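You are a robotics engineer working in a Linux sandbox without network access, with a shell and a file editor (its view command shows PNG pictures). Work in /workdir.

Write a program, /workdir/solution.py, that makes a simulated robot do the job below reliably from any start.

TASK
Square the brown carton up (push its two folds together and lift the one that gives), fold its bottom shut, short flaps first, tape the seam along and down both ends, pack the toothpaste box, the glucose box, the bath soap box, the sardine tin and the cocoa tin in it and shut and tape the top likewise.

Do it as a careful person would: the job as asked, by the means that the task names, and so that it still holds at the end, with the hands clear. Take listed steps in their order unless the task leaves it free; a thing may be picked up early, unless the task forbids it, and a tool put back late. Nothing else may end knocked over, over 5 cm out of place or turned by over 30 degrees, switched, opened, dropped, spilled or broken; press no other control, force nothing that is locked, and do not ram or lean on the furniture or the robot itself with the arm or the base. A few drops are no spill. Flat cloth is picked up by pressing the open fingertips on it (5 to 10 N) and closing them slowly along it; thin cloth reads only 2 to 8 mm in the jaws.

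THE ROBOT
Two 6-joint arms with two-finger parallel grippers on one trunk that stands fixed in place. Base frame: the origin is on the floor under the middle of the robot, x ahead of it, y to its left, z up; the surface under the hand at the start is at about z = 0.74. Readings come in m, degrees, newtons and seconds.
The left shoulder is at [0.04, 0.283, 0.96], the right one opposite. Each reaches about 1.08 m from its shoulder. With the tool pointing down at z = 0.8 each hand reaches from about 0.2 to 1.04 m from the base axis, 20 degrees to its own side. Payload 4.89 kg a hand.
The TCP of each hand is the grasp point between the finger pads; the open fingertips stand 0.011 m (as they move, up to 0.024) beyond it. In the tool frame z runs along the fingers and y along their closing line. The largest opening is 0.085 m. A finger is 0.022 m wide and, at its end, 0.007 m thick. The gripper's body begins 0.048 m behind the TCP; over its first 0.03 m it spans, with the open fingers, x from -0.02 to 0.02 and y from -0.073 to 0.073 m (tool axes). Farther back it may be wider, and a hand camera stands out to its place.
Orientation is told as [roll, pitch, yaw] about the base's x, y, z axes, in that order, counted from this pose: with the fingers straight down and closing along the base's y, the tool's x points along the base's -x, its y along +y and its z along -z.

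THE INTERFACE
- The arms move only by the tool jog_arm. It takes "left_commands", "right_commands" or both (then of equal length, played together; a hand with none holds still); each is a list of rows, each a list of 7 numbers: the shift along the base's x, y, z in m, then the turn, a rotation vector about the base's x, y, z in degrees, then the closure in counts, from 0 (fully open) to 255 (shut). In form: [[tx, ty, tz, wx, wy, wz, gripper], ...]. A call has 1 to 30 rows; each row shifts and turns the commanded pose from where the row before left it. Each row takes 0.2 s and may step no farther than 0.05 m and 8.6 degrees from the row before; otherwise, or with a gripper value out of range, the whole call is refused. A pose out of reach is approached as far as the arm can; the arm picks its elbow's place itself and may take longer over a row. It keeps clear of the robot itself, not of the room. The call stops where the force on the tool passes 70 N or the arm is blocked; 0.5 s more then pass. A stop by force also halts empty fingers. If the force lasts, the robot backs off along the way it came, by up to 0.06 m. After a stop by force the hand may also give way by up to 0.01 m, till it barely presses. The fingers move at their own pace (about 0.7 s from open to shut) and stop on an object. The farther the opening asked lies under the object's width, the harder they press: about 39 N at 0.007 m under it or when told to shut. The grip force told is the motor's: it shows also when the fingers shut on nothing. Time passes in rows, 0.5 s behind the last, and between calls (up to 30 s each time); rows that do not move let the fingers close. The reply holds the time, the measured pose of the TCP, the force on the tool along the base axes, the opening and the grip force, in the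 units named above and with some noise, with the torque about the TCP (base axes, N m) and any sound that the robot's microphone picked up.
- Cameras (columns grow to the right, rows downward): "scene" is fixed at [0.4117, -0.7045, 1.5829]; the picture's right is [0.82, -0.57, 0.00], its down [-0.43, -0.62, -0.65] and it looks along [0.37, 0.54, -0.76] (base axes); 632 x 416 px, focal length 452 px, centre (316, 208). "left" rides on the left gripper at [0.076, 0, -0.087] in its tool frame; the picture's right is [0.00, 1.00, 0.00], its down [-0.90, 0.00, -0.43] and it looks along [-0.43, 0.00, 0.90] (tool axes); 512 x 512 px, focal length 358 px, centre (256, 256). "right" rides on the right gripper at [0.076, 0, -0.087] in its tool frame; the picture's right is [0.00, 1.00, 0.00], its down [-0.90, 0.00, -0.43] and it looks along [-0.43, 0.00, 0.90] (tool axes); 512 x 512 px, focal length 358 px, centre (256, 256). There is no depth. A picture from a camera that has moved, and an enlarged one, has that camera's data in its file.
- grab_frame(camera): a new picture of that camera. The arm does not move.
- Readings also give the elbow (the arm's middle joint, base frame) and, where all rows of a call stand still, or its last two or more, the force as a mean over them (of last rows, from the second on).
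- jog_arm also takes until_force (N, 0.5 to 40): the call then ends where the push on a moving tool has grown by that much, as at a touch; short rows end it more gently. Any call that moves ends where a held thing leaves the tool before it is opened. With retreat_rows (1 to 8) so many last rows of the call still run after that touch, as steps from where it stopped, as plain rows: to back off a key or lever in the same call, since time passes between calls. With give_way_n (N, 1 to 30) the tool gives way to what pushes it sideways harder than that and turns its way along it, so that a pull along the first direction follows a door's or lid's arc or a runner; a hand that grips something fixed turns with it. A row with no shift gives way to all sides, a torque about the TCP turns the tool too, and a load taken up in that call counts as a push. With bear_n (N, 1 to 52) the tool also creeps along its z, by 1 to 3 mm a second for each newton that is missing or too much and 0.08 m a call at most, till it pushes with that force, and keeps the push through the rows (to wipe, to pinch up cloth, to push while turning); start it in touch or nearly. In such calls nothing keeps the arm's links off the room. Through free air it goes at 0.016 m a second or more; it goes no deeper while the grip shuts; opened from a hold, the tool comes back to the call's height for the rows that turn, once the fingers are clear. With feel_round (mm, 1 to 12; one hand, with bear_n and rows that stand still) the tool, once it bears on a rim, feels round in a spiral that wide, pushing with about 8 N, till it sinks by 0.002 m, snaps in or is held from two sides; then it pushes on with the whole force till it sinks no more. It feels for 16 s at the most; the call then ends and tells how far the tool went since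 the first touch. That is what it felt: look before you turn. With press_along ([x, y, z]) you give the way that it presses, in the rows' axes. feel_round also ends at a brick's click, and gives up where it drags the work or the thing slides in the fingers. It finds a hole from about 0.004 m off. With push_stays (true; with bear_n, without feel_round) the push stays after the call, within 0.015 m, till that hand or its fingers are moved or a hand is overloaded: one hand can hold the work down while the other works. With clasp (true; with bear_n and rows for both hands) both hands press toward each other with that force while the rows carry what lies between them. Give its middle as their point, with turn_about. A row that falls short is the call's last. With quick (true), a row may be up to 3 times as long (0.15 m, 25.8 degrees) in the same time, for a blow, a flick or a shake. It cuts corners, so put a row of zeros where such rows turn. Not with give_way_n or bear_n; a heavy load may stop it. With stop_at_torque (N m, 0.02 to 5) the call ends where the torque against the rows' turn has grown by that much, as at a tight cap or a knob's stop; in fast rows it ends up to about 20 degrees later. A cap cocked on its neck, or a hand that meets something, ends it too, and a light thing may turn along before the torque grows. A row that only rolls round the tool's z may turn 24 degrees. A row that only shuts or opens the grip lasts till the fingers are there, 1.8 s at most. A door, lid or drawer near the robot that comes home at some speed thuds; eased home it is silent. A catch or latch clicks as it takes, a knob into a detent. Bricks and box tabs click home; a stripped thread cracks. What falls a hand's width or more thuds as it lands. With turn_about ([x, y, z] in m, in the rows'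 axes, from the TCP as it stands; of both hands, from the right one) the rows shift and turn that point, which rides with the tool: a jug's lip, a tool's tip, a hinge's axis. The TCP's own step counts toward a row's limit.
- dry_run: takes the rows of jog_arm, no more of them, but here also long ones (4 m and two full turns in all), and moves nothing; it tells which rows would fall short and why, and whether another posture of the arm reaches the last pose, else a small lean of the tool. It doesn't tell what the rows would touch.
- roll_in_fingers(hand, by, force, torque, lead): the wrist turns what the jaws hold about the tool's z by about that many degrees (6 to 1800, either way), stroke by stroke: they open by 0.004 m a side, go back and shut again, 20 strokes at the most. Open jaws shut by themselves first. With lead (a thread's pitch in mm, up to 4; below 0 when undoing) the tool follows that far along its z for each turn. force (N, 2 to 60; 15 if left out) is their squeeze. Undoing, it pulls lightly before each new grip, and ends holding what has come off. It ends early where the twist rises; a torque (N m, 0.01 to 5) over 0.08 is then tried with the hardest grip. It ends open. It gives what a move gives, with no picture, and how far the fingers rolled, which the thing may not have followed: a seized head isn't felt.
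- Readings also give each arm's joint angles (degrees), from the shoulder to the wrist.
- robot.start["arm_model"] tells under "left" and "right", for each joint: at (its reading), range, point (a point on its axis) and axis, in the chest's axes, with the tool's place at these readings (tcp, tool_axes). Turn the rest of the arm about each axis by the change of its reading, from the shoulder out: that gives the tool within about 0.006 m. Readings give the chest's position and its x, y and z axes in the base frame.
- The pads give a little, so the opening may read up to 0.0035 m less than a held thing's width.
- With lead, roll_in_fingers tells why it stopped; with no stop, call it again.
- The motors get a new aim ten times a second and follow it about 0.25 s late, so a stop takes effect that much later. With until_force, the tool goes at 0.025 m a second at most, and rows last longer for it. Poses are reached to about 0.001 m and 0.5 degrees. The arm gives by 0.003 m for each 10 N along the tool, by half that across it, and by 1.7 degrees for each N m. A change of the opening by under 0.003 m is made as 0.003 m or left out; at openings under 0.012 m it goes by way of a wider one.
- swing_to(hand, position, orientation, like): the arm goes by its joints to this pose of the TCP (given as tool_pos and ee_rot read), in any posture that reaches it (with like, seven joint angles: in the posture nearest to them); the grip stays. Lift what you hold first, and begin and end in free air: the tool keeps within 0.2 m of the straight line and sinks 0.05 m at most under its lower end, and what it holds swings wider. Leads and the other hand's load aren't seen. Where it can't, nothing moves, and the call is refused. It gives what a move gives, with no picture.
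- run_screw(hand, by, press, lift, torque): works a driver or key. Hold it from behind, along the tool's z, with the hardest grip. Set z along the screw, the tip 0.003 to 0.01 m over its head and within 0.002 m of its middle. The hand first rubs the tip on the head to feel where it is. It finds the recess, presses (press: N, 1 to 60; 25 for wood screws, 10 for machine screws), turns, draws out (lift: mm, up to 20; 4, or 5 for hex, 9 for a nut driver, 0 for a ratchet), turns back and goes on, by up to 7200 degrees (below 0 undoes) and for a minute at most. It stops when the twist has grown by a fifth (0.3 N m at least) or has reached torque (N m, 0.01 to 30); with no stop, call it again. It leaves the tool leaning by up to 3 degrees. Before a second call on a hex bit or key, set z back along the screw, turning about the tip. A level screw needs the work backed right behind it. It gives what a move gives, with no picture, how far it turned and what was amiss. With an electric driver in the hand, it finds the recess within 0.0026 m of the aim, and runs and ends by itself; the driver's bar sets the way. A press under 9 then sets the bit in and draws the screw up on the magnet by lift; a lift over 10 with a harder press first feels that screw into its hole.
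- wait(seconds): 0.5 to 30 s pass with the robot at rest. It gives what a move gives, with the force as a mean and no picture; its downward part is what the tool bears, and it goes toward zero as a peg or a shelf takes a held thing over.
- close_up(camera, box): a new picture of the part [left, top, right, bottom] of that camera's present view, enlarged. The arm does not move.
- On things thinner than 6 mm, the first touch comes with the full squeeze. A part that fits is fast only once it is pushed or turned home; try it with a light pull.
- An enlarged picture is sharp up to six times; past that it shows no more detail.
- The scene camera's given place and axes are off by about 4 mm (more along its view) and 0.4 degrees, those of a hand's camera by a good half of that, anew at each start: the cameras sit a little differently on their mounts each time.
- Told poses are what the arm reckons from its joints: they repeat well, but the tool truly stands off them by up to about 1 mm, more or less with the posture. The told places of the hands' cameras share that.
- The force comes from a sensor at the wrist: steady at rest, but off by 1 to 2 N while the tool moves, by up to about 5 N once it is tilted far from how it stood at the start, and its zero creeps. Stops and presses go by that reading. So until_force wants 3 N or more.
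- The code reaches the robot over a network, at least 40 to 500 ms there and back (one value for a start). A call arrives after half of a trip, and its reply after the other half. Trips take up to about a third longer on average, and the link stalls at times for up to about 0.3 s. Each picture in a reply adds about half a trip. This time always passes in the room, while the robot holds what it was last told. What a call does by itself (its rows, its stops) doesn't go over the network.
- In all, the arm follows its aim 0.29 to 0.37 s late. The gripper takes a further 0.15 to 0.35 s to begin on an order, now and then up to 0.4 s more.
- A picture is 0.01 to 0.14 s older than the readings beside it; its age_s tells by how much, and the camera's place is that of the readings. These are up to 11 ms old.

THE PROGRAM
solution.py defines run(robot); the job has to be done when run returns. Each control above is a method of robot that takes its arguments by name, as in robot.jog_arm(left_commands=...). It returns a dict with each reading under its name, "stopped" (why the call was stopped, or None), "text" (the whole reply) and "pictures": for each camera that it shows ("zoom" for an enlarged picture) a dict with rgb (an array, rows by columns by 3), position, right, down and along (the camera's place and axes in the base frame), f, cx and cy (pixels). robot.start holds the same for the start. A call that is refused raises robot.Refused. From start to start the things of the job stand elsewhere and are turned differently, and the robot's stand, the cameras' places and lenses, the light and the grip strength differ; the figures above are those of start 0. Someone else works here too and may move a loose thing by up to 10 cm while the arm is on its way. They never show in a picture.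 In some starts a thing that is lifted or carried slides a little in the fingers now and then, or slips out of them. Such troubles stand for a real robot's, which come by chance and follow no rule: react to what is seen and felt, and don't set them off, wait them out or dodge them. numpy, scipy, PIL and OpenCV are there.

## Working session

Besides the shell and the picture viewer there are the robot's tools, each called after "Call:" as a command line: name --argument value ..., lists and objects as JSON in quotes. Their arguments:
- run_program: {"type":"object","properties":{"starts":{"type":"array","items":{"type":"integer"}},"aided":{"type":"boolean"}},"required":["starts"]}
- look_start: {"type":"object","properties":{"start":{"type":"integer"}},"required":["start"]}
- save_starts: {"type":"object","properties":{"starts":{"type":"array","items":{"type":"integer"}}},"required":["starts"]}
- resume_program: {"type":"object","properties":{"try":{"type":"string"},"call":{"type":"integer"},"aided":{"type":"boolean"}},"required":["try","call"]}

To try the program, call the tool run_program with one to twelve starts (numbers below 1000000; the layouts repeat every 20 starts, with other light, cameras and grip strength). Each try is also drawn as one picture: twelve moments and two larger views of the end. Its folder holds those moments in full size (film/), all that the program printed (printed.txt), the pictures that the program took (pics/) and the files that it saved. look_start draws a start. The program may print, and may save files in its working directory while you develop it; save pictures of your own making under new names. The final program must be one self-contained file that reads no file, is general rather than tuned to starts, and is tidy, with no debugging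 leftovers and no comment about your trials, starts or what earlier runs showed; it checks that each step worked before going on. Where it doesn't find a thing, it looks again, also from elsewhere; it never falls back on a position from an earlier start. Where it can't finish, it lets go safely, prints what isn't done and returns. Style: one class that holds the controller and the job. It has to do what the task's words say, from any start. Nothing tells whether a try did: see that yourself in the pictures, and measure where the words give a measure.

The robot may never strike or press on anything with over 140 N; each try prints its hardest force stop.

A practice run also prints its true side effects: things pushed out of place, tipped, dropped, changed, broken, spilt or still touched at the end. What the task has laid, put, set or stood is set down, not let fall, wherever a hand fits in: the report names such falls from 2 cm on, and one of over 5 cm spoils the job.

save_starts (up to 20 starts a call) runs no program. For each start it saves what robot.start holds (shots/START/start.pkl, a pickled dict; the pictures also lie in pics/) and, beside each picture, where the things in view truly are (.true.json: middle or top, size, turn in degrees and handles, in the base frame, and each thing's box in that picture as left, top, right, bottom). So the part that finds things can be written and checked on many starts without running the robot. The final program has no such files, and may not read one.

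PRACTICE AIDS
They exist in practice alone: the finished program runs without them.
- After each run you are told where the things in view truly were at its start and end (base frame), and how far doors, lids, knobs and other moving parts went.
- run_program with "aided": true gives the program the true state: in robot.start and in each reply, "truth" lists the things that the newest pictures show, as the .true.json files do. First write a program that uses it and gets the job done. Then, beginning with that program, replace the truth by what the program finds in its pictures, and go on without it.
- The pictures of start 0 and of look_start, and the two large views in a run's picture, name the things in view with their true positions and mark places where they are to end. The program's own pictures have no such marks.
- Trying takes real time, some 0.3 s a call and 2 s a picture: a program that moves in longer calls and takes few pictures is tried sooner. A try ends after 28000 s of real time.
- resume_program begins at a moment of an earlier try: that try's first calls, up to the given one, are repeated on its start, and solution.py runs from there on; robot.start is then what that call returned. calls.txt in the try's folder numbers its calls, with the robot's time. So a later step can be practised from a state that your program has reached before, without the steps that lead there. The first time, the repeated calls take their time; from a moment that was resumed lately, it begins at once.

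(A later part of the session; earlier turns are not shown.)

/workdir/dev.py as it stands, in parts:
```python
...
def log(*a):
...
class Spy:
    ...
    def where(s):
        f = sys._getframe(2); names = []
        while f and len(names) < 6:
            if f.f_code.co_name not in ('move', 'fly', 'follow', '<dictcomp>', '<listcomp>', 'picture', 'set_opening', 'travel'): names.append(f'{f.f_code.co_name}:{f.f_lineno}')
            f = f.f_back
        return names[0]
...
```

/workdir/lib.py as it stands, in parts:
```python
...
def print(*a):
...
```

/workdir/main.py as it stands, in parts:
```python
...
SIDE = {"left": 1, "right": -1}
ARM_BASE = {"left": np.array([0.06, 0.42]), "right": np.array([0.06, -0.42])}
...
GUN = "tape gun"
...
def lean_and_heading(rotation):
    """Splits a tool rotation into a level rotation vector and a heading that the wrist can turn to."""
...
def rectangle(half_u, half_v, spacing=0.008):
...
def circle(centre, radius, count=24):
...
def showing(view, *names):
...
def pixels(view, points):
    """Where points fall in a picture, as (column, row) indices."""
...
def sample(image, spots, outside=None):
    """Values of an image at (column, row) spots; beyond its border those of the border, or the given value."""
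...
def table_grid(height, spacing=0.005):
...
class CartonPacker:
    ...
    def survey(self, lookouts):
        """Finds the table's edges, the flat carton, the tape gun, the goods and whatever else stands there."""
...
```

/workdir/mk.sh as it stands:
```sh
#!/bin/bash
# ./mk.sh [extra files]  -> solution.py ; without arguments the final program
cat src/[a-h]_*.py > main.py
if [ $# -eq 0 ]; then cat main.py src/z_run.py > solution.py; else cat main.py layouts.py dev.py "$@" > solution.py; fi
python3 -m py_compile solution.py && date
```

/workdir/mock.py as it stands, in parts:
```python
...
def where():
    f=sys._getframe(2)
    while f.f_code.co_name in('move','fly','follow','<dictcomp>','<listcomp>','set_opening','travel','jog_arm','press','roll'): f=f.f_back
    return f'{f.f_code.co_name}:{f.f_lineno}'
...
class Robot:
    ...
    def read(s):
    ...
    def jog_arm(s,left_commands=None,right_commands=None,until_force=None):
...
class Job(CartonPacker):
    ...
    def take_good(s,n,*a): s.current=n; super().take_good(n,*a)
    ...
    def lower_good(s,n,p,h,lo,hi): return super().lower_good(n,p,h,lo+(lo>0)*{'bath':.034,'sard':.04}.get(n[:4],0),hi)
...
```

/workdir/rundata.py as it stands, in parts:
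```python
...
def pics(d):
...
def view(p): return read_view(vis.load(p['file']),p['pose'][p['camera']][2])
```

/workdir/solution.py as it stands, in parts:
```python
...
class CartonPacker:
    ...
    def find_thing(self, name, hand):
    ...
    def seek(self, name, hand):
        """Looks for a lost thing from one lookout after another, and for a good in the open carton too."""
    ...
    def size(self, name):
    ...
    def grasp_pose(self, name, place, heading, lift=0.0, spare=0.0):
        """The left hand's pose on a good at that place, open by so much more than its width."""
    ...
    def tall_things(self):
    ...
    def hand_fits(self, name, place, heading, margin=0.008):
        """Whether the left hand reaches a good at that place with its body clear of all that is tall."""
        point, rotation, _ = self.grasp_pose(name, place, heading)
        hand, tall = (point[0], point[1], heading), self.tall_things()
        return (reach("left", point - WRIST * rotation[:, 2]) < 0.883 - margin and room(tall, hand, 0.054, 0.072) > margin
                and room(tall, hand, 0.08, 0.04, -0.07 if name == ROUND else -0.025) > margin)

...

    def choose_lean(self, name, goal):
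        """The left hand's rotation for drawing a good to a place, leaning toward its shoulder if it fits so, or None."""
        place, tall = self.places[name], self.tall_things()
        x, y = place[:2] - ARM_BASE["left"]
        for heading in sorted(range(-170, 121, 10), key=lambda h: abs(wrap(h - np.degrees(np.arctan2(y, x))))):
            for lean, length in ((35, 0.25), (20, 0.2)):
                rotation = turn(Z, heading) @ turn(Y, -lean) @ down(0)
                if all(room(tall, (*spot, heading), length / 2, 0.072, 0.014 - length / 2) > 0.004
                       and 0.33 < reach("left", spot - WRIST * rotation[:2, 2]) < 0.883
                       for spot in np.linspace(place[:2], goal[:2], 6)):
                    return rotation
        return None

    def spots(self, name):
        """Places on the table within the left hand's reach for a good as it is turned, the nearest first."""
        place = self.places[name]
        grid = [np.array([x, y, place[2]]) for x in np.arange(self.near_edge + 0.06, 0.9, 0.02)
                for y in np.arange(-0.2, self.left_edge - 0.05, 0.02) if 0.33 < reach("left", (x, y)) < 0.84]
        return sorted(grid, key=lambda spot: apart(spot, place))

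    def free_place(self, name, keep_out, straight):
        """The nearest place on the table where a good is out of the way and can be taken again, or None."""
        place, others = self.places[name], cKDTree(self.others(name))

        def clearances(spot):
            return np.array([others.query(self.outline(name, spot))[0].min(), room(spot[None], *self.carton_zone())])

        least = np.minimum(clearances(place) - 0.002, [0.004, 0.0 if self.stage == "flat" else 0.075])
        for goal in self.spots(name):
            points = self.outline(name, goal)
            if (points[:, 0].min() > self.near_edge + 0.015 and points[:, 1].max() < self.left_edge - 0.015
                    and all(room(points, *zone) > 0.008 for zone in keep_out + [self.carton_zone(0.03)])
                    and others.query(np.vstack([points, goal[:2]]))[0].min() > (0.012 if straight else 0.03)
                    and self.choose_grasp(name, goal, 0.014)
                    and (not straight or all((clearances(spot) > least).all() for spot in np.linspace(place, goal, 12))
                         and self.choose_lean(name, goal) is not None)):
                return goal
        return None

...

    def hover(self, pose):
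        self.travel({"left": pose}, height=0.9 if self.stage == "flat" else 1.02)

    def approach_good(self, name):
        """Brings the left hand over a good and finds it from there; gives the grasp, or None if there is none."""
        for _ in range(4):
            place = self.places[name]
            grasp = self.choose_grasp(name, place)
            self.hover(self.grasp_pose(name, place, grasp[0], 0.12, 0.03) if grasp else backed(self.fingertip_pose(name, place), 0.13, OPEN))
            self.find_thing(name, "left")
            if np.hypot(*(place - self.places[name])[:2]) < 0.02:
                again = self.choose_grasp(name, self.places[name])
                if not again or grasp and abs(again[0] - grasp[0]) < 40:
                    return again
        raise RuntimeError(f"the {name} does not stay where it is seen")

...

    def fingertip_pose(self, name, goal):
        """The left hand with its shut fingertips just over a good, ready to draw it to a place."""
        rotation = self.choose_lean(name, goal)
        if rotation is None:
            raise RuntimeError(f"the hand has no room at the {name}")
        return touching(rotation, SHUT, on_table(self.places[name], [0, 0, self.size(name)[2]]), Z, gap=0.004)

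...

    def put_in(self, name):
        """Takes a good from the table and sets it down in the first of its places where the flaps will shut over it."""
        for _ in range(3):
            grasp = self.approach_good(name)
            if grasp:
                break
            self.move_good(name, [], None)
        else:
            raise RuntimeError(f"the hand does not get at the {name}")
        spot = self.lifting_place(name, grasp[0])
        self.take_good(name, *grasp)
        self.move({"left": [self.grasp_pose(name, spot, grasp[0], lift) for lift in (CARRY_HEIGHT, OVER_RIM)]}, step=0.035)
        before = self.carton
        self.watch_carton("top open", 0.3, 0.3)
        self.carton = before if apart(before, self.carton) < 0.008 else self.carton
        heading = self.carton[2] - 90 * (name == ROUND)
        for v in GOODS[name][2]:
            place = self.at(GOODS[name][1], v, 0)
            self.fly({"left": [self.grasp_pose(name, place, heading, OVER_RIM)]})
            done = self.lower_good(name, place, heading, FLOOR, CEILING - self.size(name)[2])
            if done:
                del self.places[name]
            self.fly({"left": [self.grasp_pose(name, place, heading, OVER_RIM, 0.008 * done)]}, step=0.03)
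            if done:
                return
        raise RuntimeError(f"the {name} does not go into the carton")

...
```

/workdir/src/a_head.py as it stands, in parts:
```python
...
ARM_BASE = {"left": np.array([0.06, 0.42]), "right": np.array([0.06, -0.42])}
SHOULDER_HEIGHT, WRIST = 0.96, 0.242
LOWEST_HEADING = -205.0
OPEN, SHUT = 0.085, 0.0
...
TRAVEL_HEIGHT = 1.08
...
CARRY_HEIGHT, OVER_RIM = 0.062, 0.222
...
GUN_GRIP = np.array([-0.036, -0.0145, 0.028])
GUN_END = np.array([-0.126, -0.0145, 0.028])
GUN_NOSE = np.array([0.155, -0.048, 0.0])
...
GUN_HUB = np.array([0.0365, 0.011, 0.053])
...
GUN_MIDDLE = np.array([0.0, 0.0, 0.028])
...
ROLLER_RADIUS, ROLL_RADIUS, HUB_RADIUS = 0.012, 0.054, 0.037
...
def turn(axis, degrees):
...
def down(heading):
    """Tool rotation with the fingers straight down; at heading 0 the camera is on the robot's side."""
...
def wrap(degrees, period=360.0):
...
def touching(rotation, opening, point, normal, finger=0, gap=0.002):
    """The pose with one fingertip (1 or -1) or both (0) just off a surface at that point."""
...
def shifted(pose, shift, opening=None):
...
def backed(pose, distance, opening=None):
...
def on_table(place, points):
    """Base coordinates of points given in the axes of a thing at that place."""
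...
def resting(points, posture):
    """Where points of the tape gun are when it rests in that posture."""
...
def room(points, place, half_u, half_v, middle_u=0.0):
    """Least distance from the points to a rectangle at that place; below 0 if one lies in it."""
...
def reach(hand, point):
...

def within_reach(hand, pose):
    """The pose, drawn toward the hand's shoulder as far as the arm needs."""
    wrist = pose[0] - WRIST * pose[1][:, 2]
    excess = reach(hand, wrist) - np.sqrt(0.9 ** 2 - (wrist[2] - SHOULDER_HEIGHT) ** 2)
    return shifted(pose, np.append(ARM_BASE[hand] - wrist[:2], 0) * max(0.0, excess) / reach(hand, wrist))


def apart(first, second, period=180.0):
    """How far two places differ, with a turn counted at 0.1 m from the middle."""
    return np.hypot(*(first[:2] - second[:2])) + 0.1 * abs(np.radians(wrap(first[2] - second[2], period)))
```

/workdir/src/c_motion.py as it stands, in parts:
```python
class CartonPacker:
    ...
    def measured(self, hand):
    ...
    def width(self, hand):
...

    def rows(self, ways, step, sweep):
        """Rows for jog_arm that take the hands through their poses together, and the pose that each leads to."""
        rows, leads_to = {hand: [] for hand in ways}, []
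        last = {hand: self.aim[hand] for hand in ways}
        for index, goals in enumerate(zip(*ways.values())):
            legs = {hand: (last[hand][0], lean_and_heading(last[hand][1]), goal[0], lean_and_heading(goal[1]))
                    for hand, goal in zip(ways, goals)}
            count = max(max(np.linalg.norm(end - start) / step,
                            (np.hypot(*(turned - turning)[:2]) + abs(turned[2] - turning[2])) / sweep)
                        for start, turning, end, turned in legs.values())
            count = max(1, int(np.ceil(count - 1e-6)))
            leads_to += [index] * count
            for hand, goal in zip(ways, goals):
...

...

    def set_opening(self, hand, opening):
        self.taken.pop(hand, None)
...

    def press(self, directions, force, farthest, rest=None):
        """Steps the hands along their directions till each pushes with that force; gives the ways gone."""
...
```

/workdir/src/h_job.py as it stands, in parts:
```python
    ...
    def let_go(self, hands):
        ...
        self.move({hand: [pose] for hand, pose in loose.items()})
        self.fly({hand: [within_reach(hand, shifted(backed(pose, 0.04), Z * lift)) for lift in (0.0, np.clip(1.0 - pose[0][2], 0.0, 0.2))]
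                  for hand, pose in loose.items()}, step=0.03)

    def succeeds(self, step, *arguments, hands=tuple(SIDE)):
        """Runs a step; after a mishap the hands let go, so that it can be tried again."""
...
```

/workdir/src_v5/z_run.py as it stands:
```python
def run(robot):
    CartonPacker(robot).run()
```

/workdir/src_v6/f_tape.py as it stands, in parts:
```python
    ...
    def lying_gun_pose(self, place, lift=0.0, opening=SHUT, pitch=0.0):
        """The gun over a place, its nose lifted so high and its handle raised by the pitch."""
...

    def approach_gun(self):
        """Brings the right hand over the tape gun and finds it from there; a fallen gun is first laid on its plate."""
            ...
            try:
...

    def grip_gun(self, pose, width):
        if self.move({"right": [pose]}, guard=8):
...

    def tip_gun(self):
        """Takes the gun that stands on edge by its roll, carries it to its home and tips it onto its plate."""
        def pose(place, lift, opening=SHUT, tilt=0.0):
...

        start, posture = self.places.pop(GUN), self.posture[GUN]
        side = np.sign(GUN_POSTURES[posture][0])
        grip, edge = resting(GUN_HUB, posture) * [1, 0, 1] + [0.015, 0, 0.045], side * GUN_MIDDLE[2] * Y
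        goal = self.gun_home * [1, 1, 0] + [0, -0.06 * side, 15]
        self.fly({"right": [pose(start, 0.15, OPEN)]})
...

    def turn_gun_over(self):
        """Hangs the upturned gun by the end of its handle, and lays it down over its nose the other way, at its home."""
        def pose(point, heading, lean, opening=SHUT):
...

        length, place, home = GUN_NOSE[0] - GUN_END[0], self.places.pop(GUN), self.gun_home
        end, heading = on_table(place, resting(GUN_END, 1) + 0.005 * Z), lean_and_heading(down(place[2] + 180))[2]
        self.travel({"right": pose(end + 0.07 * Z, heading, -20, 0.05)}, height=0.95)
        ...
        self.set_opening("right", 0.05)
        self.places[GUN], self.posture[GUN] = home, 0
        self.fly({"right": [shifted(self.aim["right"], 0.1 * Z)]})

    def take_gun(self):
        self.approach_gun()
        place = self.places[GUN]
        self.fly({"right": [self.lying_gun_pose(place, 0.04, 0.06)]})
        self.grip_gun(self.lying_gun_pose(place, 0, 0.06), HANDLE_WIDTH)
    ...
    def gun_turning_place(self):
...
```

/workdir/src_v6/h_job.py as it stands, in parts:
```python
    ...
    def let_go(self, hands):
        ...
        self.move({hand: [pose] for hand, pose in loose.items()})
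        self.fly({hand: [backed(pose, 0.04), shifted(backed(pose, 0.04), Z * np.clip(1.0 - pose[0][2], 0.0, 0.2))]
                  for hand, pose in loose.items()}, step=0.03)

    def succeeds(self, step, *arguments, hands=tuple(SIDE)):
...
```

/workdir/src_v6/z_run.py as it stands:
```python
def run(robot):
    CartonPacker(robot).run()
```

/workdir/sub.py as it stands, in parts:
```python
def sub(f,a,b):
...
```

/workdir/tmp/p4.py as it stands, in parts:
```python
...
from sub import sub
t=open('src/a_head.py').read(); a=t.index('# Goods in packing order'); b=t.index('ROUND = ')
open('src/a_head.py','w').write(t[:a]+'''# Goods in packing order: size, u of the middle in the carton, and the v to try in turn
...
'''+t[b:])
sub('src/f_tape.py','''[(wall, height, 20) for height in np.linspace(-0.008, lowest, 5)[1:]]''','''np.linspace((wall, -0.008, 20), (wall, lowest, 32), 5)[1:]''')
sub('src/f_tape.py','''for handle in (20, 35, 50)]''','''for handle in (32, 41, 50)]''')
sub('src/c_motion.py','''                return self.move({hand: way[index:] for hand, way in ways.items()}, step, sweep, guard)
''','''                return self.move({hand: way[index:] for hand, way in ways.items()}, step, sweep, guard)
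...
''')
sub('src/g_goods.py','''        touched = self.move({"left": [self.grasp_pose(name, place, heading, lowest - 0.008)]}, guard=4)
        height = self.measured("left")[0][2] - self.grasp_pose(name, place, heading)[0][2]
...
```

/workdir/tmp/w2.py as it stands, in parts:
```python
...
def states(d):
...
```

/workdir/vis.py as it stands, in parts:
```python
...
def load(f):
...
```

View /workdir/tmp/m.png

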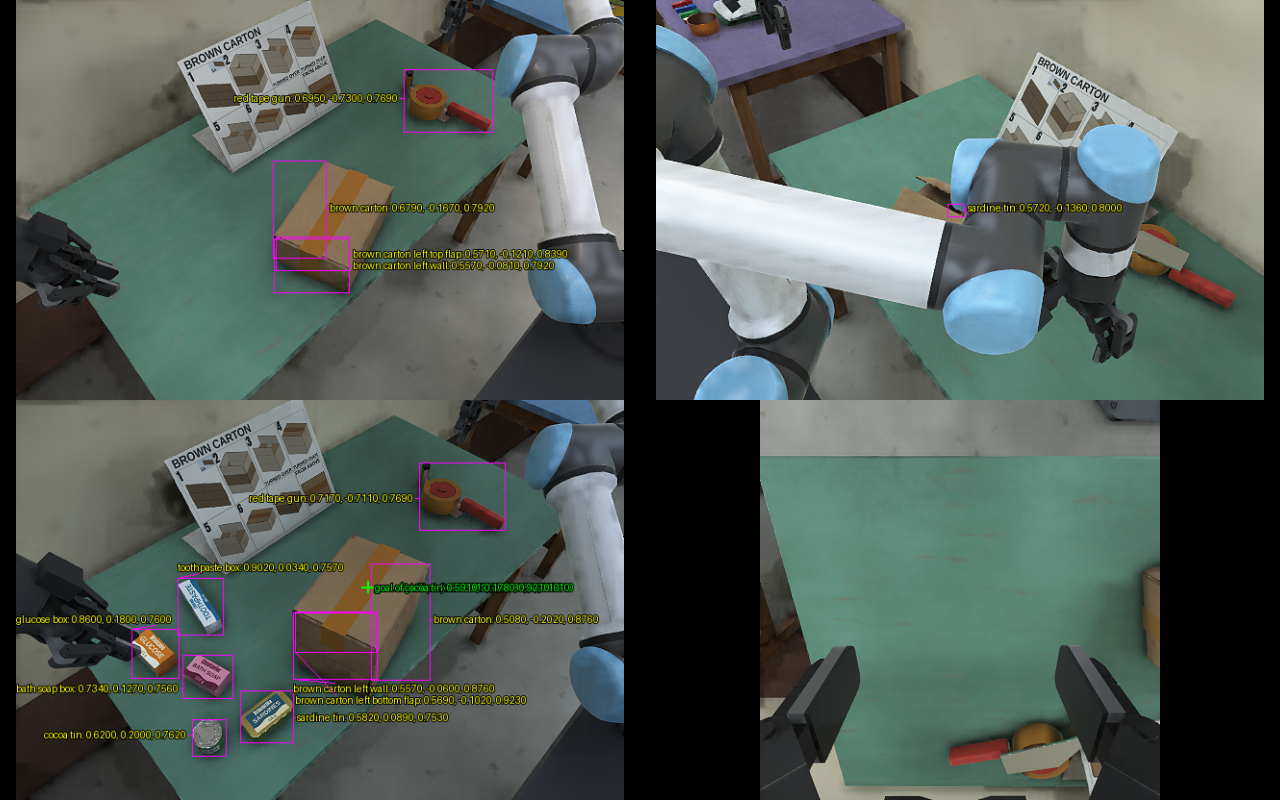

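```bash
cd /workdir && grep -h "out of reach" runs/042_start98/log.txt runs/042_start97/log.txt | grep -v MISHAP | sed 's/.*## //' | cut -c1-260 | sort | uniq | head -8; grep -c "out of reach, appr" runs/0[2-4]*_start*/log.txt | grep -v ":0"; cat > tmp/r2.py <<'E'
import sys; sys.path.insert(0,'.')
import pickle,re,glob,numpy as np, ik as K
from main import *
for d in ('042_start95','042_start97','042_start98','040_start87','040_start80'):
    L={int(l.split()[0]):l for l in open(f'runs/{d}/log.txt') if 'out of reach, appr' in l}; f=open(f'runs/{d}/states.pkl','rb'); k=0
    while k<4:
        try: n,s,T=pickle.load(f)
        except EOFError: break
        if n in L:
            h='right' if 'right hand out' in L[n] else 'left'; p,R,_=s['aim'][h]; q,sl,_=K.ik(SIDE[h],p,R); k+=1
            print(d,n,h,p.round(3),lean_and_heading(R).round(),'slack %.4f'%sl,'j3 %.1f'%q[2],'W %.3f'%np.linalg.norm(p-.242*R[:,2]-[*ARM_BASE[h],.96]))
E
./mk.sh; python3 tmp/r2.py; python3 -c "
import pickle; s=pickle.load(open('shots/0/start.pkl','rb')); print(s['arm_model']['right'])" | cut -c1-1200
```

```text
right hand out of reach, approached as far as the arm can: row 1 (row 1: joint 3 at its end (1 is at the shoulder); short by 0.009 m and 0.0 degrees) C(508,-202,876)y16t90 lbf=90
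right hand out of reach, approached as far as the arm can: row 1 (row 1: joint 3 at its end (1 is at the shoulder); short by 0.009 m and 0.0 degrees) bbf=90 C(508,-202,876)y16t90 lbf=90
right hand out of reach, approached as far as the arm can: row 1 (row 1: joint 3 at its end (1 is at the shoulder); short by 0.03 m and 0.0 degrees) bbf=90 C(508,-202,876)y16t90 lbf=90
right hand out of reach, approached as far as the arm can: row 15 (row 15: joint 3 at its end (1 is at the shoulder); short by 0.024 m and 0.0 degrees) bbf=90 btf=2 C(503,-242,876)y21t90 lbf=90 rbf=90
right hand out of reach, approached as far as the arm can: row 2 (row 2: joint 3 at its end (1 is at the shoulder); short by 0.034 m and 0.0 degrees) C(508,-202,876)y16t90 lbf=90
right hand out of reach, approached as far as the arm can: row 27 (row 27: joint 3 at its end (1 is at the shoulder); short by 0.023 m and 0.0 degrees) bbf=90 btf=90 C(653,-167,792)y19t90 fbf=90 ftf=90 lbf=90 ltf=90 rtf=90
right hand out of reach, approached as far as the arm can: row 27 (row 27: joint 3 at its end (1 is at the shoulder); short by 0.024 m and 0.0 degrees) bbf=90 btf=90 C(657,-175,792)y19t90 fbf=90 ftf=90 lbf=90 ltf=90 rtf=90
right hand out of reach, approached as far as the arm can: row 27 (row 27: joint 3 at its end (1 is at the shoulder); short by 0.024 m and 0.0 degrees) bbf=90 btf=90 C(659,-180,792)y20t90 fbf=90 ftf=90 lbf=90 ltf=90 rtf=90
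runs/026_start22/log.txt:1
runs/026_start23/log.txt:1
runs/026_start27/log.txt:1
runs/033_start63/log.txt:1
runs/040_start80/log.txt:1
runs/040_start87/log.txt:3
runs/042_start95/log.txt:5
runs/042_start97/log.txt:16
runs/042_start98/log.txt:4
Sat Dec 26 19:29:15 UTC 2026
042_start95 401 right [ 0.761 -0.741  0.877] [  43.   12. -165.] slack 0.0001 j3 2.5 W 0.894
042_start95 402 right [ 0.748 -0.733  0.948] [  43.   11. -165.] slack -0.0001 j3 2.5 W 0.888
042_start95 405 right [ 0.745 -0.736  0.954] [  43.   11. -165.] slack 0.0003 j3 3.0 W 0.887
042_start95 408 right [ 0.742 -0.74   0.961] [  43.   10. -166.] slack 0.0002 j3 2.5 W 0.887
042_start97 155 right [ 0.887 -0.507  0.981] [ 23.   8. -71.] slack -0.0000 j3 2.5 W 0.910
042_start97 278 right [ 0.887 -0.506  0.979] [ 23.   8. -71.] slack -0.0001 j3 2.5 W 0.910
042_start97 282 right [ 0.887 -0.506  0.979] [ 24.   8. -71.] slack 0.0002 j3 2.6 W 0.910
042_start97 286 right [ 0.883 -0.505  0.987] [ 24.   8. -71.] slack -0.0000 j3 2.5 W 0.909
042_start98 210 right [ 0.775 -0.718  0.891] [  44.   11. -165.] slack 0.0006 j3 4.3 W 0.893
042_start98 213 right [ 0.772 -0.723  0.898] [  43.   11. -165.] slack -0.0001 j3 2.5 W 0.893
042_start98 216 right [ 0.768 -0.726  0.906] [  43.   11. -165.] slack 0.0000 j3 2.5 W 0.893
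040_start87 238 left [ 0.744 -0.106  1.026] [-1.  2. 97.] slack 0.0001 j3 2.5 W 0.919
040_start87 241 left [ 0.742 -0.104  1.036] [-2.  2. 97.] slack 0.0011 j3 5.9 W 0.918
040_start80 384 right [ 0.866 -0.635  0.964] [  -1.   13. -175.] slack -0.0003 j3 2.5 W 0.915
{'at': [8.47, -0.57, 0.0, 100.26, 99.7, 89.96, 8.51], 'range': [[-170.0, 170.0], [-95.0, 112.0], [0.0, 0.0], [2.0, 164.0], [-66.0, 273.0], [-170.0, 170.0], [-175.0, 175.0]], 'point': [[0.06, -0.42, 0.0], [0.0397, -0.2835, 0.0], [0.0397, -0.2835, 0.0], [0.0548, -0.4137, 0.425], [0.437, -0.3568, 0.3589], [0.4183, -0.2312, 0.3589], [0.5172, -0.2164, 0.259]], 'axis': [[0.0, 0.0, 1.0], [-0.1472, 0.9891, 0.0], [0.0, 0.0, 0.0], [-0.1472, 0.9891, 0.0], [0.1472, -0.9891, 0.0], [-0.9891, -0.1472, -0.0001], [0.0, 0.0006, -1.0]], 'slides': [False, False, False, False, False, False, False], 'tcp': [0.5172, -0.2163, 0.1169], 'tool_axes': [[-1.0, 0.0008, 0.0], [0.0008, 1.0, 0.0006], [0.0, 0.0006, -1.0]]}
```

```bash
cd /workdir && for d in runs/02[6-9]_* runs/031_* runs/036_* runs/040_* runs/042_*; do awk -v d=$(basename $d) '/STOP row [0-9]+ \(right hand\): the held/ && / w[0-3] STOP/ {match($0,/R\([^)]*\)/); o=d" "$1" "$3" "substr($0,RSTART,RLENGTH); f=1} f&&/thing tape gun/{sub(/ +thing tape gun/,""); print o, $0; f=0}' $d/log.txt; done | cut -c1-150; ls -d runs/02[6-9]_* runs/031_* runs/036_* runs/040_* runs/042_* | wc -l; cat x_drop.py
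```

```text
027_start45 123 return_gun:897 R(703,-587,1070)  [ 0.715  -0.6459 37.5453]  q0.71 (2,-3,-0) on
028_start51 91 take_gun:862 R(749,-613,905)  [ 0.736  -0.6185 -0.5317]  q0.99 (3,-0,0) on
029_start59 73 ready_gun:881 R(686,-605,1070)  [ 0.5938 -0.6131 52.9468]  q0.90 (1,-5,-0) on
029_start59 139 return_gun:897 R(671,-551,1093)  [ 0.6299 -0.658  76.2593]  q0.28 (-16,-13,-70) on
031_start41 137 return_gun:937 R(817,-575,927)  [ 0.7754 -0.5987 -9.7531]  q0.95 (-3,-4,1) on
036_start69 89 ready_gun:951 R(688,-607,979)  [ 0.8439 -0.5908 49.9074]  q1.00 (111,-79,27) on
036_start78 156 return_gun:967 R(677,-682,863)  [ 0.7032 -0.7159  9.1696]  q0.99 (1,-3,0) on
042_start90 128 return_gun:988 R(621,-605,875)  [ 0.6408 -0.6142 39.1785]  q0.99 (-1,-3,0) on
042_start95 313 take_gun:952 R(701,-708,904)  [ 0.7047 -0.729  10.3505]  q0.99 (1,-7,-1) on
042_start95 382 return_gun:988 R(686,-588,979)  [  0.741   -0.5718 111.3184] P3 q0.78 (-0,-6,1) on
042_start96 256 take_gun:952 R(637,-531,904)  [  0.6302  -0.5367 -13.1641]  q0.99 (0,-4,1) on
042_start97 143 return_gun:988 R(678,-600,978)  [  0.9127  -0.4833 109.0256] P1 q0.77 (-1,7,0) on
042_start98 190 return_gun:988 R(674,-540,1036)  [  0.6959  -0.6026 102.5737] P3 q0.82 (2,-3,2) on
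62
def run(robot):
    job = begin(robot, Aided, STATE)
    job.posture = dict.fromkeys([GUN, *GOODS], 0); job.places.pop(GUN, 0)
    def state():
        t = job.robot.now.get('red tape gun'); return (f" G{mm(t['centre'])}y{t['yaw']}t{t['tilt']}" if t else '')
    job.robot.state = state
    def go():
        first = True
        for k in DROPS:
            if not first: job.ready_gun()
            over = job.roller_pose(-HALF_V - 0.04, 0.05, 100); turning = (job.gun_turning_place(), job.roller_pose(0, 0, 142)[1], SHUT)
            way = {'left': [], 'mid': [job.roller_pose(0, .05, 82)], 'over': [over], 'turn': [over, turning], 'ready': [over, turning, job.roller_pose(-HALF_V - 0.04, -TAPE_DOWN, 142)]}[k]
            if first and k != 'left': way = [shifted(job.aim['right'], .1 * Z)] + way
            if not first: way = {'ready': [], 'turn': [turning], 'over': [over], 'mid': [over, job.roller_pose(0, .05, 82)]}[k]
            first = False
            if way: job.move({'right': way})
            job.set_opening('right', .05); job.robot.wait(seconds=2); job.let_go(['right'])
            log('DROP', k)
            job.see_gun_home()
    guarded(go)
DROPS = ['over', 'mid']
```

```bash
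cd /workdir && cat > tmp/re.py <<'E'
import sys; sys.path.insert(0,'.')
import rundata,glob,pickle,numpy as np
from main import *
S=pickle.load(open('tmp/survey.pkl','rb'))
for s in range(80,100):
    d=glob.glob(f'runs/04[02]_start{s}')[0]; views=[rundata.view(p) for p in rundata.pics(d)[:4]]
    grid=table_grid(0.0); free=np.max([sample(showing(v,'table'),pixels(v,grid),0) for v in views],axis=0)>.5; free=ndimage.binary_opening(free,iterations=2)
    L=S[s%20]; F=L['fixed']; print(s%20,'near %.2f'%L['near'],'left %.2f'%L['left'],'right %.2f'%grid[0,np.argmax(free.sum(0)>30),1],'grid %.2f'%grid[0,0,1],'gun',L['places'][GUN].round(2),'fixed x %.2f y %.2f'%(F[F[:,1]<-.3][:,0].min() if (F[:,1]<-.3).any() else 0,F[F[:,0]<L['near']+.6][:,1].min()))
E
cp tmp/re.py tmp/redge.py; rm tmp/re.py; python3 tmp/redge.py
```

```text
0 near 0.51 left 0.40 right -0.90 grid -1.00 gun [ 0.85 -0.63  3.99] fixed x 0.81 y -0.89
1 near 0.46 left 0.45 right -0.85 grid -1.00 gun [  0.8   -0.56 -10.02] fixed x 0.91 y -0.84
2 near 0.36 left 0.30 right -0.92 grid -1.00 gun [ 0.61 -0.73 11.26] fixed x 0.37 y -0.92
3 near 0.36 left 0.35 right -0.92 grid -1.00 gun [ 0.63 -0.58 23.77] fixed x 0.37 y -0.92
4 near 0.36 left 0.45 right -0.84 grid -1.00 gun [ 0.6  -0.56 32.47] fixed x 0.79 y -0.82
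5 near 0.46 left 0.45 right -0.85 grid -1.00 gun [ 0.73 -0.55  9.37] fixed x 0.91 y -0.84
6 near 0.46 left 0.45 right -0.85 grid -1.00 gun [ 0.73 -0.53 -0.89] fixed x 0.91 y -0.84
7 near 0.41 left 0.30 right -0.92 grid -1.00 gun [ 0.62 -0.71 10.03] fixed x 0.41 y -0.92
8 near 0.51 left 0.41 right -0.90 grid -1.00 gun [ 0.73 -0.55 26.66] fixed x 0.81 y -0.89
9 near 0.46 left 0.45 right -0.84 grid -1.00 gun [ 0.69 -0.53 23.15] fixed x 0.91 y -0.84
10 near 0.37 left 0.40 right -0.90 grid -1.00 gun [ 0.62 -0.59 25.75] fixed x 0.37 y -0.89
11 near 0.51 left 0.40 right -0.90 grid -1.00 gun [ 0.72 -0.6  10.51] fixed x 0.80 y -0.89
12 near 0.46 left 0.40 right -0.89 grid -1.00 gun [ 0.71 -0.55  6.33] fixed x 0.47 y -0.89
13 near 0.42 left 0.50 right -0.80 grid -1.00 gun [ 0.61 -0.51  0.22] fixed x 0.90 y -0.79
14 near 0.41 left 0.40 right -0.90 grid -1.00 gun [ 0.74 -0.63 32.81] fixed x 0.42 y -0.89
15 near 0.46 left 0.30 right -0.92 grid -1.00 gun [ 0.67 -0.7   9.72] fixed x 0.47 y -0.93
16 near 0.36 left 0.50 right -0.80 grid -1.00 gun [ 0.62 -0.52 -1.39] fixed x 0.85 y -0.79
17 near 0.36 left 0.39 right -0.89 grid -1.00 gun [ 0.6  -0.55  4.49] fixed x 0.37 y -0.89
18 near 0.46 left 0.30 right -0.92 grid -1.00 gun [ 0.69 -0.67  0.33] fixed x 0.47 y -0.93
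19 near 0.36 left 0.45 right -0.84 grid -1.00 gun [ 0.67 -0.58 19.74] fixed x 0.81 y -0.82
```

```bash
cd /workdir && python3 - <<'E'
import numpy as np,cv2,glob
ims=[]
for s in (80,82,83,87,88,93,95,97):
    F=np.load(glob.glob(f'runs/04[02]_start{s}')[0]+'/fixed.npy'); im=np.full((200,300,3),255,np.uint8)
    for x,y in F: cv2.circle(im,(int((.5-y)*200),int((1.3-x)*200)),1,(0,0,0),-1)
    cv2.putText(im,str(s%20),(5,190),0,.5,(0,0,255)); cv2.rectangle(im,(0,0),(299,199),(200,0,0)); ims.append(im)
cv2.imwrite('tmp/m.png',np.vstack([np.hstack(ims[:4]),np.hstack(ims[4:])]))
E
grep -n "def table_grid" -A5 src/b_vision.py; grep -n "self.rows\|\.fly(\|def slide_flat" src/e_carton.py | head -30
```

```text
77:def table_grid(height, spacing=0.005):
78-    x, y = np.meshgrid(np.arange(0.2, 1.25, spacing), np.arange(-1.0, 0.7, spacing), indexing="ij")
79-    return np.stack([x, y, np.full(x.shape, TABLE + height)], -1)
80-
81-
82-def block(half_u, half_v, bottom, top):
15:    def slide_flat(self, goal):
28:        self.fly({hand: [pose] for hand, pose in tips(goal, 0.06).items()})
76:        self.fly({"left": [shifted(off, 0.03 * (v + Z)), shifted(off, 0.12 * v + 0.12 * Z)]})
85:        self.fly({"right": [shifted(self.aim["right"], -0.05 * v + 0.03 * Z)]})
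105:        self.fly({hand: [shifted(pose, 0.05 * Z + 0.02 * SIDE[hand] * self.axes()[:, 1]), pose] for hand, pose in near.items()})
167:        self.fly({hand: [self.short_flap_pose(hand, 0, 0.03)] for hand in SIDE})
200:        self.fly({"right": [backed(loose, 0.04), (self.at(-0.03, -0.19, self.hinge + 0.11), self.side_rotation("right", 30), OPEN)]})
```

View /workdir/tmp/m.png

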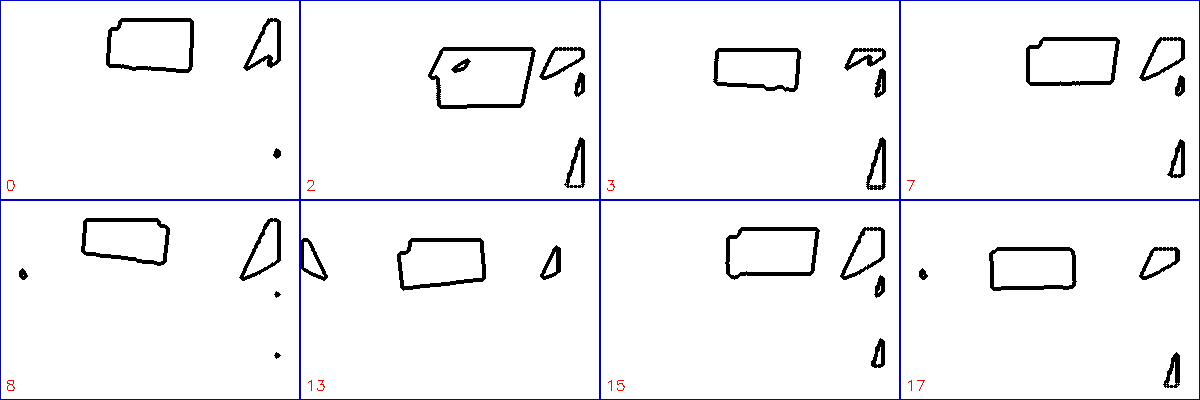

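```bash
cd /workdir && python3 - <<'E'
import re
from sub import sub
def cut(f,a,b,new):
    t=open(f).read(); i=t.index(a); j=t.index(b,i); open(f,'w').write(t[:i]+new+t[j:])
h='src/a_head.py'
cut(h,'def within_reach','def apart(first','''def bearing(hand, wrist):
    """The direction in which an arm points when its wrist is over that point."""
    x, y = wrist[:2] - ARM_BASE[hand]
    return np.degrees(np.arctan2(y, x) + SIDE[hand] * np.arcsin(min(1.0, WRIST_ASIDE / np.hypot(x, y))))


def overreach(hand, pose):
    """How far a pose lies beyond the arm's reach; below 0 if it lies within."""
    wrist = backed(pose, TOOL_LENGTH)[0]
    aside = -SIDE[hand] * turn(Z, bearing(hand, wrist)) @ Y
    link = SIDE[hand] * np.cross(aside, pose[1][:, 2])
    forearm_end = wrist - WRIST_LINK * link / np.linalg.norm(link) - WRIST_ASIDE * aside
    return np.linalg.norm(forearm_end - [*ARM_BASE[hand], SHOULDER_HEIGHT]) - ARM_LENGTH


def within_reach(hand, pose):
    """The pose, drawn toward the shoulder as far as the arm needs."""
    while (excess := overreach(hand, pose)) > 0.0002:
        inward = [*ARM_BASE[hand], SHOULDER_HEIGHT] - backed(pose, TOOL_LENGTH)[0]
        pose = shifted(pose, excess * inward / np.linalg.norm(inward))
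    return pose


''')
sub(h,'SHOULDER_HEIGHT, WRIST = 0.96, 0.242\n','SHOULDER_HEIGHT, ARM_LENGTH, WRIST_ASIDE, WRIST_LINK, TOOL_LENGTH = 0.96, 0.814, 0.1333, 0.0997, 0.242\n')
m='src/c_motion.py'
cut(m,'    def rows(self','    def set_opening','''    def cut_up(self, ways, step, sweep):
        """The hands' ways in steps that they take together, each no longer than that (m, degrees)."""
        steps = {hand: [self.aim[hand]] for hand in ways}
        for goals in zip(*ways.values()):
            legs = {hand: [np.append(pose[0], lean_and_heading(pose[1])) for pose in (steps[hand][-1], goal)]
                    for hand, goal in zip(ways, goals)}
            changes = [end - start for start, end in legs.values()]
            count = max(max(np.linalg.norm(change[:3]) / step, (np.hypot(*change[3:5]) + abs(change[5])) / sweep) for change in changes)
            for hand, goal in zip(ways, goals):
                steps[hand] += [(state[:3], turn([*state[3:5], 0], 1.0) @ down(state[5]), goal[2])
                                for state in np.linspace(*legs[hand], max(1, int(np.ceil(count - 1e-6))) + 1)[1:]]
        return {hand: poses[1:] for hand, poses in steps.items()}

    def rows(self, hand, poses):
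        """The rows for jog_arm that take a hand through these poses."""
        return [[*map(float, pose[0] - last[0]), *map(float, Rotation.from_matrix(pose[1] @ last[1].T).as_rotvec(degrees=True)),
                 int(np.interp(pose[2], [0, 0.02, 0.038, OPEN], [255, 200, 140, 0]))]
                for last, pose in zip([self.aim[hand]] + poses, poses)]

    def move(self, ways, step=0.045, sweep=8.4, guard=None):
        """Takes each hand through its list of poses. With a guard (N), tells whether it ended at a touch."""
        if any(overreach(hand, way[-1]) > 0.01 for hand, way in ways.items()):
            raise RuntimeError("a pose is out of reach")
        ways = {hand: [within_reach(hand, pose) for pose in way] for hand, way in self.cut_up(ways, step, sweep).items()}
        ways = self.cut_up(ways, min(1.1 * step, 0.049), sweep)
        options = {"until_force": guard} if guard else {}
        gripping = [hand for hand in SIDE if self.aim[hand][2] == SHUT and self.width(hand) > 0.0015]
        while any(ways.values()):
            reply = self.robot.jog_arm(**{hand + "_commands": self.rows(hand, way[:30]) for hand, way in ways.items()}, **options)
            self.reading.update(reply)
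            self.sounds += " ".join(re.findall(r"heard:.*", reply["text"]))
            stop = reply["stopped"] or "".join(re.findall(r".*out of reach.*", reply["text"]))
            row = re.search(r"row (\\d+)", stop)
            begun = int(row[1]) if row else 30
            self.aim.update({hand: way[:begun][-1] for hand, way in ways.items()})
            if stop:
                self.aim.update({hand: (*self.measured(hand), self.aim[hand][2]) for hand in (SIDE if reply["stopped"] else ways)})
                if guard and "as much as was asked" in stop:
                    return True
                if "left the tool" not in stop or any(hand + " hand" in stop for hand in gripping):
                    raise RuntimeError(stop)
                return self.move({hand: way[min(begun, len(way)) - 1:] for hand, way in ways.items()}, step, sweep, guard)
            ways = {hand: way[30:] for hand, way in ways.items()}
        return False

    def fly(self, ways, **pace):
        """A move that ends in free air, as near as the arms reach; there the aims are set right by the readings."""
        self.move({hand: way[:-1] + [within_reach(hand, way[-1])] for hand, way in ways.items()}, **pace)
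        for hand in ways:
            self.aim[hand] = (*self.measured(hand), self.aim[hand][2])

    def travel(self, goals, height=TRAVEL_HEIGHT):
        """Up to that height, across and down to a pose in free air; straight there if the hand is all but there."""
        ways = {}
        for hand, goal in goals.items():
            start = self.aim[hand]
            near = np.linalg.norm(goal[0] - start[0]) + 0.1 * np.linalg.norm(goal[1] - start[1]) < 0.04
            ways[hand] = [goal if near else shifted(pose, Z * max(0.0, height - pose[0][2])) for pose in (start, goal)] + [goal]
        self.fly(ways)

''')
sub('src/h_job.py','''        self.fly({hand: [within_reach(hand, shifted(backed(pose, 0.04), Z * lift)) for lift in (0.0, np.clip(1.0 - pose[0][2], 0.0, 0.2))]
                  for hand, pose in loose.items()}, step=0.03)
''','''        self.fly({hand: [backed(pose, 0.04), shifted(backed(pose, 0.04), Z * np.clip(1.0 - pose[0][2], 0.0, 0.2))]
                  for hand, pose in loose.items()}, step=0.03)
''')
g='src/g_goods.py'
sub(g,'point - WRIST * rotation','point - TOOL_LENGTH * rotation')
cut(g,'    def choose_lean','    def spots','''    def choose_lean(self, hand, start, goal):
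        """A hand's rotation for drawing a thing between two points, leaning toward its shoulder if it fits so, or None."""
        tall, (x, y) = self.tall_things(), start[:2] - ARM_BASE[hand]
        for heading in sorted(range(-160, 121, 10), key=lambda h: abs(wrap(h - np.degrees(np.arctan2(y, x))))):
            for lean, length in ((35, 0.25), (20, 0.2)):
                rotation = turn(Z, heading) @ turn(Y, -lean) @ down(0)
                if all(room(tall, (*spot, heading), length / 2, 0.072, 0.014 - length / 2) > 0.004
                       and 0.33 < reach(hand, spot - TOOL_LENGTH * rotation[:2, 2]) < 0.89
                       for spot in np.linspace(start[:2], goal[:2], 6)):
                    return rotation
        return None

''')
sub(g,'self.choose_lean(name, goal) is not None','self.choose_lean("left", place, goal) is not None')
sub(g,'''    def hover(self, pose):
        self.travel({"left": pose}, height=0.9 if self.stage == "flat" else 1.02)
''','''    def hover(self, hand, pose):
        self.travel({hand: pose}, height=0.9 if self.stage == "flat" else 1.02)
''')
sub(g,'''            self.hover(self.grasp_pose(name, place, grasp[0], 0.12, 0.03) if grasp else backed(self.fingertip_pose(name, place), 0.13, OPEN))
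''','''            self.hover("left", self.grasp_pose(name, place, grasp[0], 0.12, 0.03) if grasp else
                       backed(self.fingertip_pose("left", self.top(name), np.zeros(3)), 0.13, OPEN))
''')
cut(g,'    def fingertip_pose','    def put_in','''    def top(self, name):
        """The middle of a good's top, or of the top of the gun's roll."""
        if name != GUN:
            return on_table(self.places[name], [0, 0, self.size(name)[2]])
        roll = resting(GUN_HUB * [1, 1, 0] + GUN_MIDDLE, self.posture[GUN])
        return on_table(self.places[GUN], roll + Z * (0.032 if self.posture[GUN] < 2 else ROLL_RADIUS))

    def fingertip_pose(self, hand, point, way):
        """A hand with its shut fingertips just over a point, ready to draw it that way."""
        rotation = self.choose_lean(hand, point, point + way)
        if rotation is None:
            raise RuntimeError(f"the {hand} hand has no room to draw a thing along")
        return touching(rotation, SHUT, point, Z, gap=0.004)

    def draw(self, hand, name, goal, force):
        """Draws a thing over the table to a place, under the shut fingertips."""
        way = (goal - self.places[name]) * [1, 1, 0]
        start = shifted(self.fingertip_pose(hand, self.top(name), way), -0.008 * way / np.linalg.norm(way))
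        self.hover(hand, backed(start, 0.13))
        if self.move({hand: [shifted(start, 0.036 * Z), start]}, guard=15):
            raise RuntimeError(f"the hand met something at the {name}")
        self.press({hand: -Z}, force, 0.025)
        self.move({hand: [shifted(self.aim[hand], way)]}, step=0.012)
        self.places[name] = self.places[name] + way
        self.withdraw(hand)

    def withdraw(self, hand):
        self.fly({hand: [shifted(self.aim[hand], 0.05 * Z), shifted(backed(self.aim[hand], 0.07), 0.05 * Z)]})

    def move_good(self, name, keep_out, grasp):
        """Puts a good somewhere free: in the fingers if they get at it, else by drawing it along."""
        goal = self.free_place(name, keep_out if grasp else [], straight=not grasp)
        if goal is None:
            raise RuntimeError(f"there is no free place for the {name}")
        if not grasp:
            return self.draw("left", name, goal, 4.0)
        self.take_good(name, *grasp)
        self.move({"left": [self.grasp_pose(name, goal, grasp[0], lift) for lift in (CARRY_HEIGHT, 0.035)]}, step=0.035)
        if not self.lower_good(name, goal, grasp[0], 0.0, 0.022):
            raise RuntimeError(f"the {name} does not come to rest on the table")
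        self.places[name] = goal
        return self.withdraw("left")

''')
t='src/f_tape.py'
cut(t,'    def approach_gun','    def grip_gun','''    def gun_yard(self):
        """A clear place in easy reach, where a fallen gun is set right."""
        return np.array([self.near_edge + 0.2, self.gun_turning_place()[1] - 0.04, 15.0])

    def gun_lies_badly(self):
        """Whether the gun has fallen where the right hand lacks the reach or the room to take it."""
        place = self.places[GUN]
        if self.gun_home is None or apart(place, self.gun_home, 360) < 0.05 or np.hypot(*(place - self.gun_yard())[:2]) < 0.06:
            return False
        return (not all(0.3 < reach("right", on_table(place, [x, 0, 0])) < 0.86 for x in (-0.21, 0.05))
                or room(self.tall_things(), place, 0.19, 0.085, -0.05) < 0)

    def gun_to_grip(self):
        """The gun's place, turned as little as the wrist needs to get round to it; the jaws then turn the gun along."""
        place, posture = self.places[GUN], self.posture[GUN]
        grip = resting((GUN_GRIP, GUN_END, GUN_HUB)[min(posture, 2)], posture)
        point = on_table(place, grip)
        yaw = next((yaw for yaw in place[2] + np.array(sorted(range(-14, 15), key=abs))
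                    if abs(lean_and_heading(down(yaw + 180))[2] - bearing("right", point)) < 171), place[2])
        return np.append((point - turn(Z, yaw) @ grip)[:2], yaw)

    def approach_gun(self):
        """Brings the right hand over the tape gun and finds it from there; a fallen gun is first set right."""
        self.sag = 0.0
        for attempt in range(10):
            if GUN not in self.places:
                self.seek(GUN, "right")
            if attempt < 4 and self.gun_lies_badly():
                self.succeeds(self.draw, "right", GUN, self.gun_yard(), 8.0, hands=["right"])
                del self.places[GUN]
                continue
            place = self.places[GUN]
            self.hover("right", self.lying_gun_pose(self.gun_to_grip(), 0.12 if self.posture[GUN] < 2 else 0.24, 0.06))
            try:
                self.find_thing(GUN, "right")
            except RuntimeError:
                del self.places[GUN]
                continue
            if apart(place, self.places[GUN], 360) < 0.03:
                if not self.posture[GUN]:
                    return
                self.succeeds(self.turn_gun_over if self.posture[GUN] == 1 else self.tip_gun, hands=["right"])
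                del self.places[GUN]
        raise RuntimeError("the tape gun does not lie still on its plate")

''')
sub(t,'carries it to its home and tips','carries it to the yard and tips')
sub(t,'start, posture = self.places.pop(GUN), self.posture[GUN]','start, posture = self.gun_to_grip(), self.posture[GUN]')
sub(t,'goal = self.gun_home * [1, 1, 0] + [0, -0.06 * side, 15]','goal = self.gun_yard() - 0.06 * side * Y')
sub(t,'the other way, at its home."""','the other way, in the yard."""')
sub(t,'''        length, place, home = GUN_NOSE[0] - GUN_END[0], self.places.pop(GUN), self.gun_home
''','''        length, place = GUN_NOSE[0] - GUN_END[0], self.gun_to_grip()
        yard = self.gun_yard() + 0.13 * X
''')
s=open(t).read(); i=s.index('    def turn_gun_over'); j=s.index('    def take_gun'); b=s[i:j].replace('        self.places[GUN], self.posture[GUN] = home, 0\n','').replace('home','yard'); open(t,'w').write(s[:i]+b+s[j:])
sub(t,'''        self.approach_gun()
        place = self.places[GUN]
        self.fly(''','''        self.approach_gun()
        place = self.gun_to_grip()
        self.fly(''')
sub('dev.py',"'picture', 'set_opening', 'travel'","'picture', 'set_opening', 'travel', 'hover'")
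sub('mock.py',"'set_opening','travel','jog_arm'","'set_opening','travel','hover','jog_arm'")
E
./mk.sh; sed -n '/def turn_gun_over/,/def take_gun/p' solution.py | sed -n 8,14p; OMP_NUM_THREADS=1 python3 mock.py | grep -v "^The carton" | cut -c1-200 | awk '/ t=/{printf "%s %s %s; ",$1,$2,$3; next}{print}'; python3 -c "
import pickle
print({tuple(round(x,3) for x in pickle.load(open(f'shots/{k}/start.pkl','rb'))['chest position']) for k in range(20)})"
```

```text
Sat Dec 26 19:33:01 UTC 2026

        length, place = GUN_NOSE[0] - GUN_END[0], self.gun_to_grip()
        yard = self.gun_yard() + 0.13 * X
        end, heading = on_table(place, resting(GUN_END, 1) + 0.005 * Z), lean_and_heading(down(place[2] + 180))[2]
        self.travel({"right": pose(end + 0.07 * Z, heading, -20, 0.05)}, height=0.95)
        self.grip_gun(pose(end, heading, -20, 0.05), HANDLE_WIDTH)
        carried = np.linspace([*end[:2], TABLE + length + 0.03, heading], [*yard[:2], TABLE + length + 0.03, yard[2]], 13)
0 t=661 calls=276; 1 t=624 calls=259; 2 t=638 calls=272; 3 t=624 calls=268; 4 t=590 calls=250; 5 t=581 calls=244; 6 t=604 calls=252; 7 t=621 calls=260; 8 t=626 calls=265; 9 t=588 calls=250; 10 t=578 calls=244; 11 t=618 calls=262; 12 t=609 calls=256; 13 t=586 calls=247; 14 t=576 calls=244; 15 t=668 calls=284; 16 t=585 calls=245; 17 t=599 calls=251; 18 t=651 calls=273; 19 t=578 calls=245; bottom shut grip_gun:926 R gun 20 8@0 8@1 8@2 8@3 8@4
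bottom shut grip_gun:928 R gun 20 2@0 2@1 2@2 2@3 2@4
flat swing:716 L gluc 1 6@4
flat swing:716 L coco 1 2@16
top open take_good:1226 L coco 1 2@10
top shut grip_gun:926 R gun 20 8@0 8@1 8@2 8@3 8@4
top shut grip_gun:928 R gun 20 2@0 2@1 2@2 2@3 2@4
top shut return_gun:1022 R reach 1 3@0
{(0.0, 0.0, 0.96)}
```

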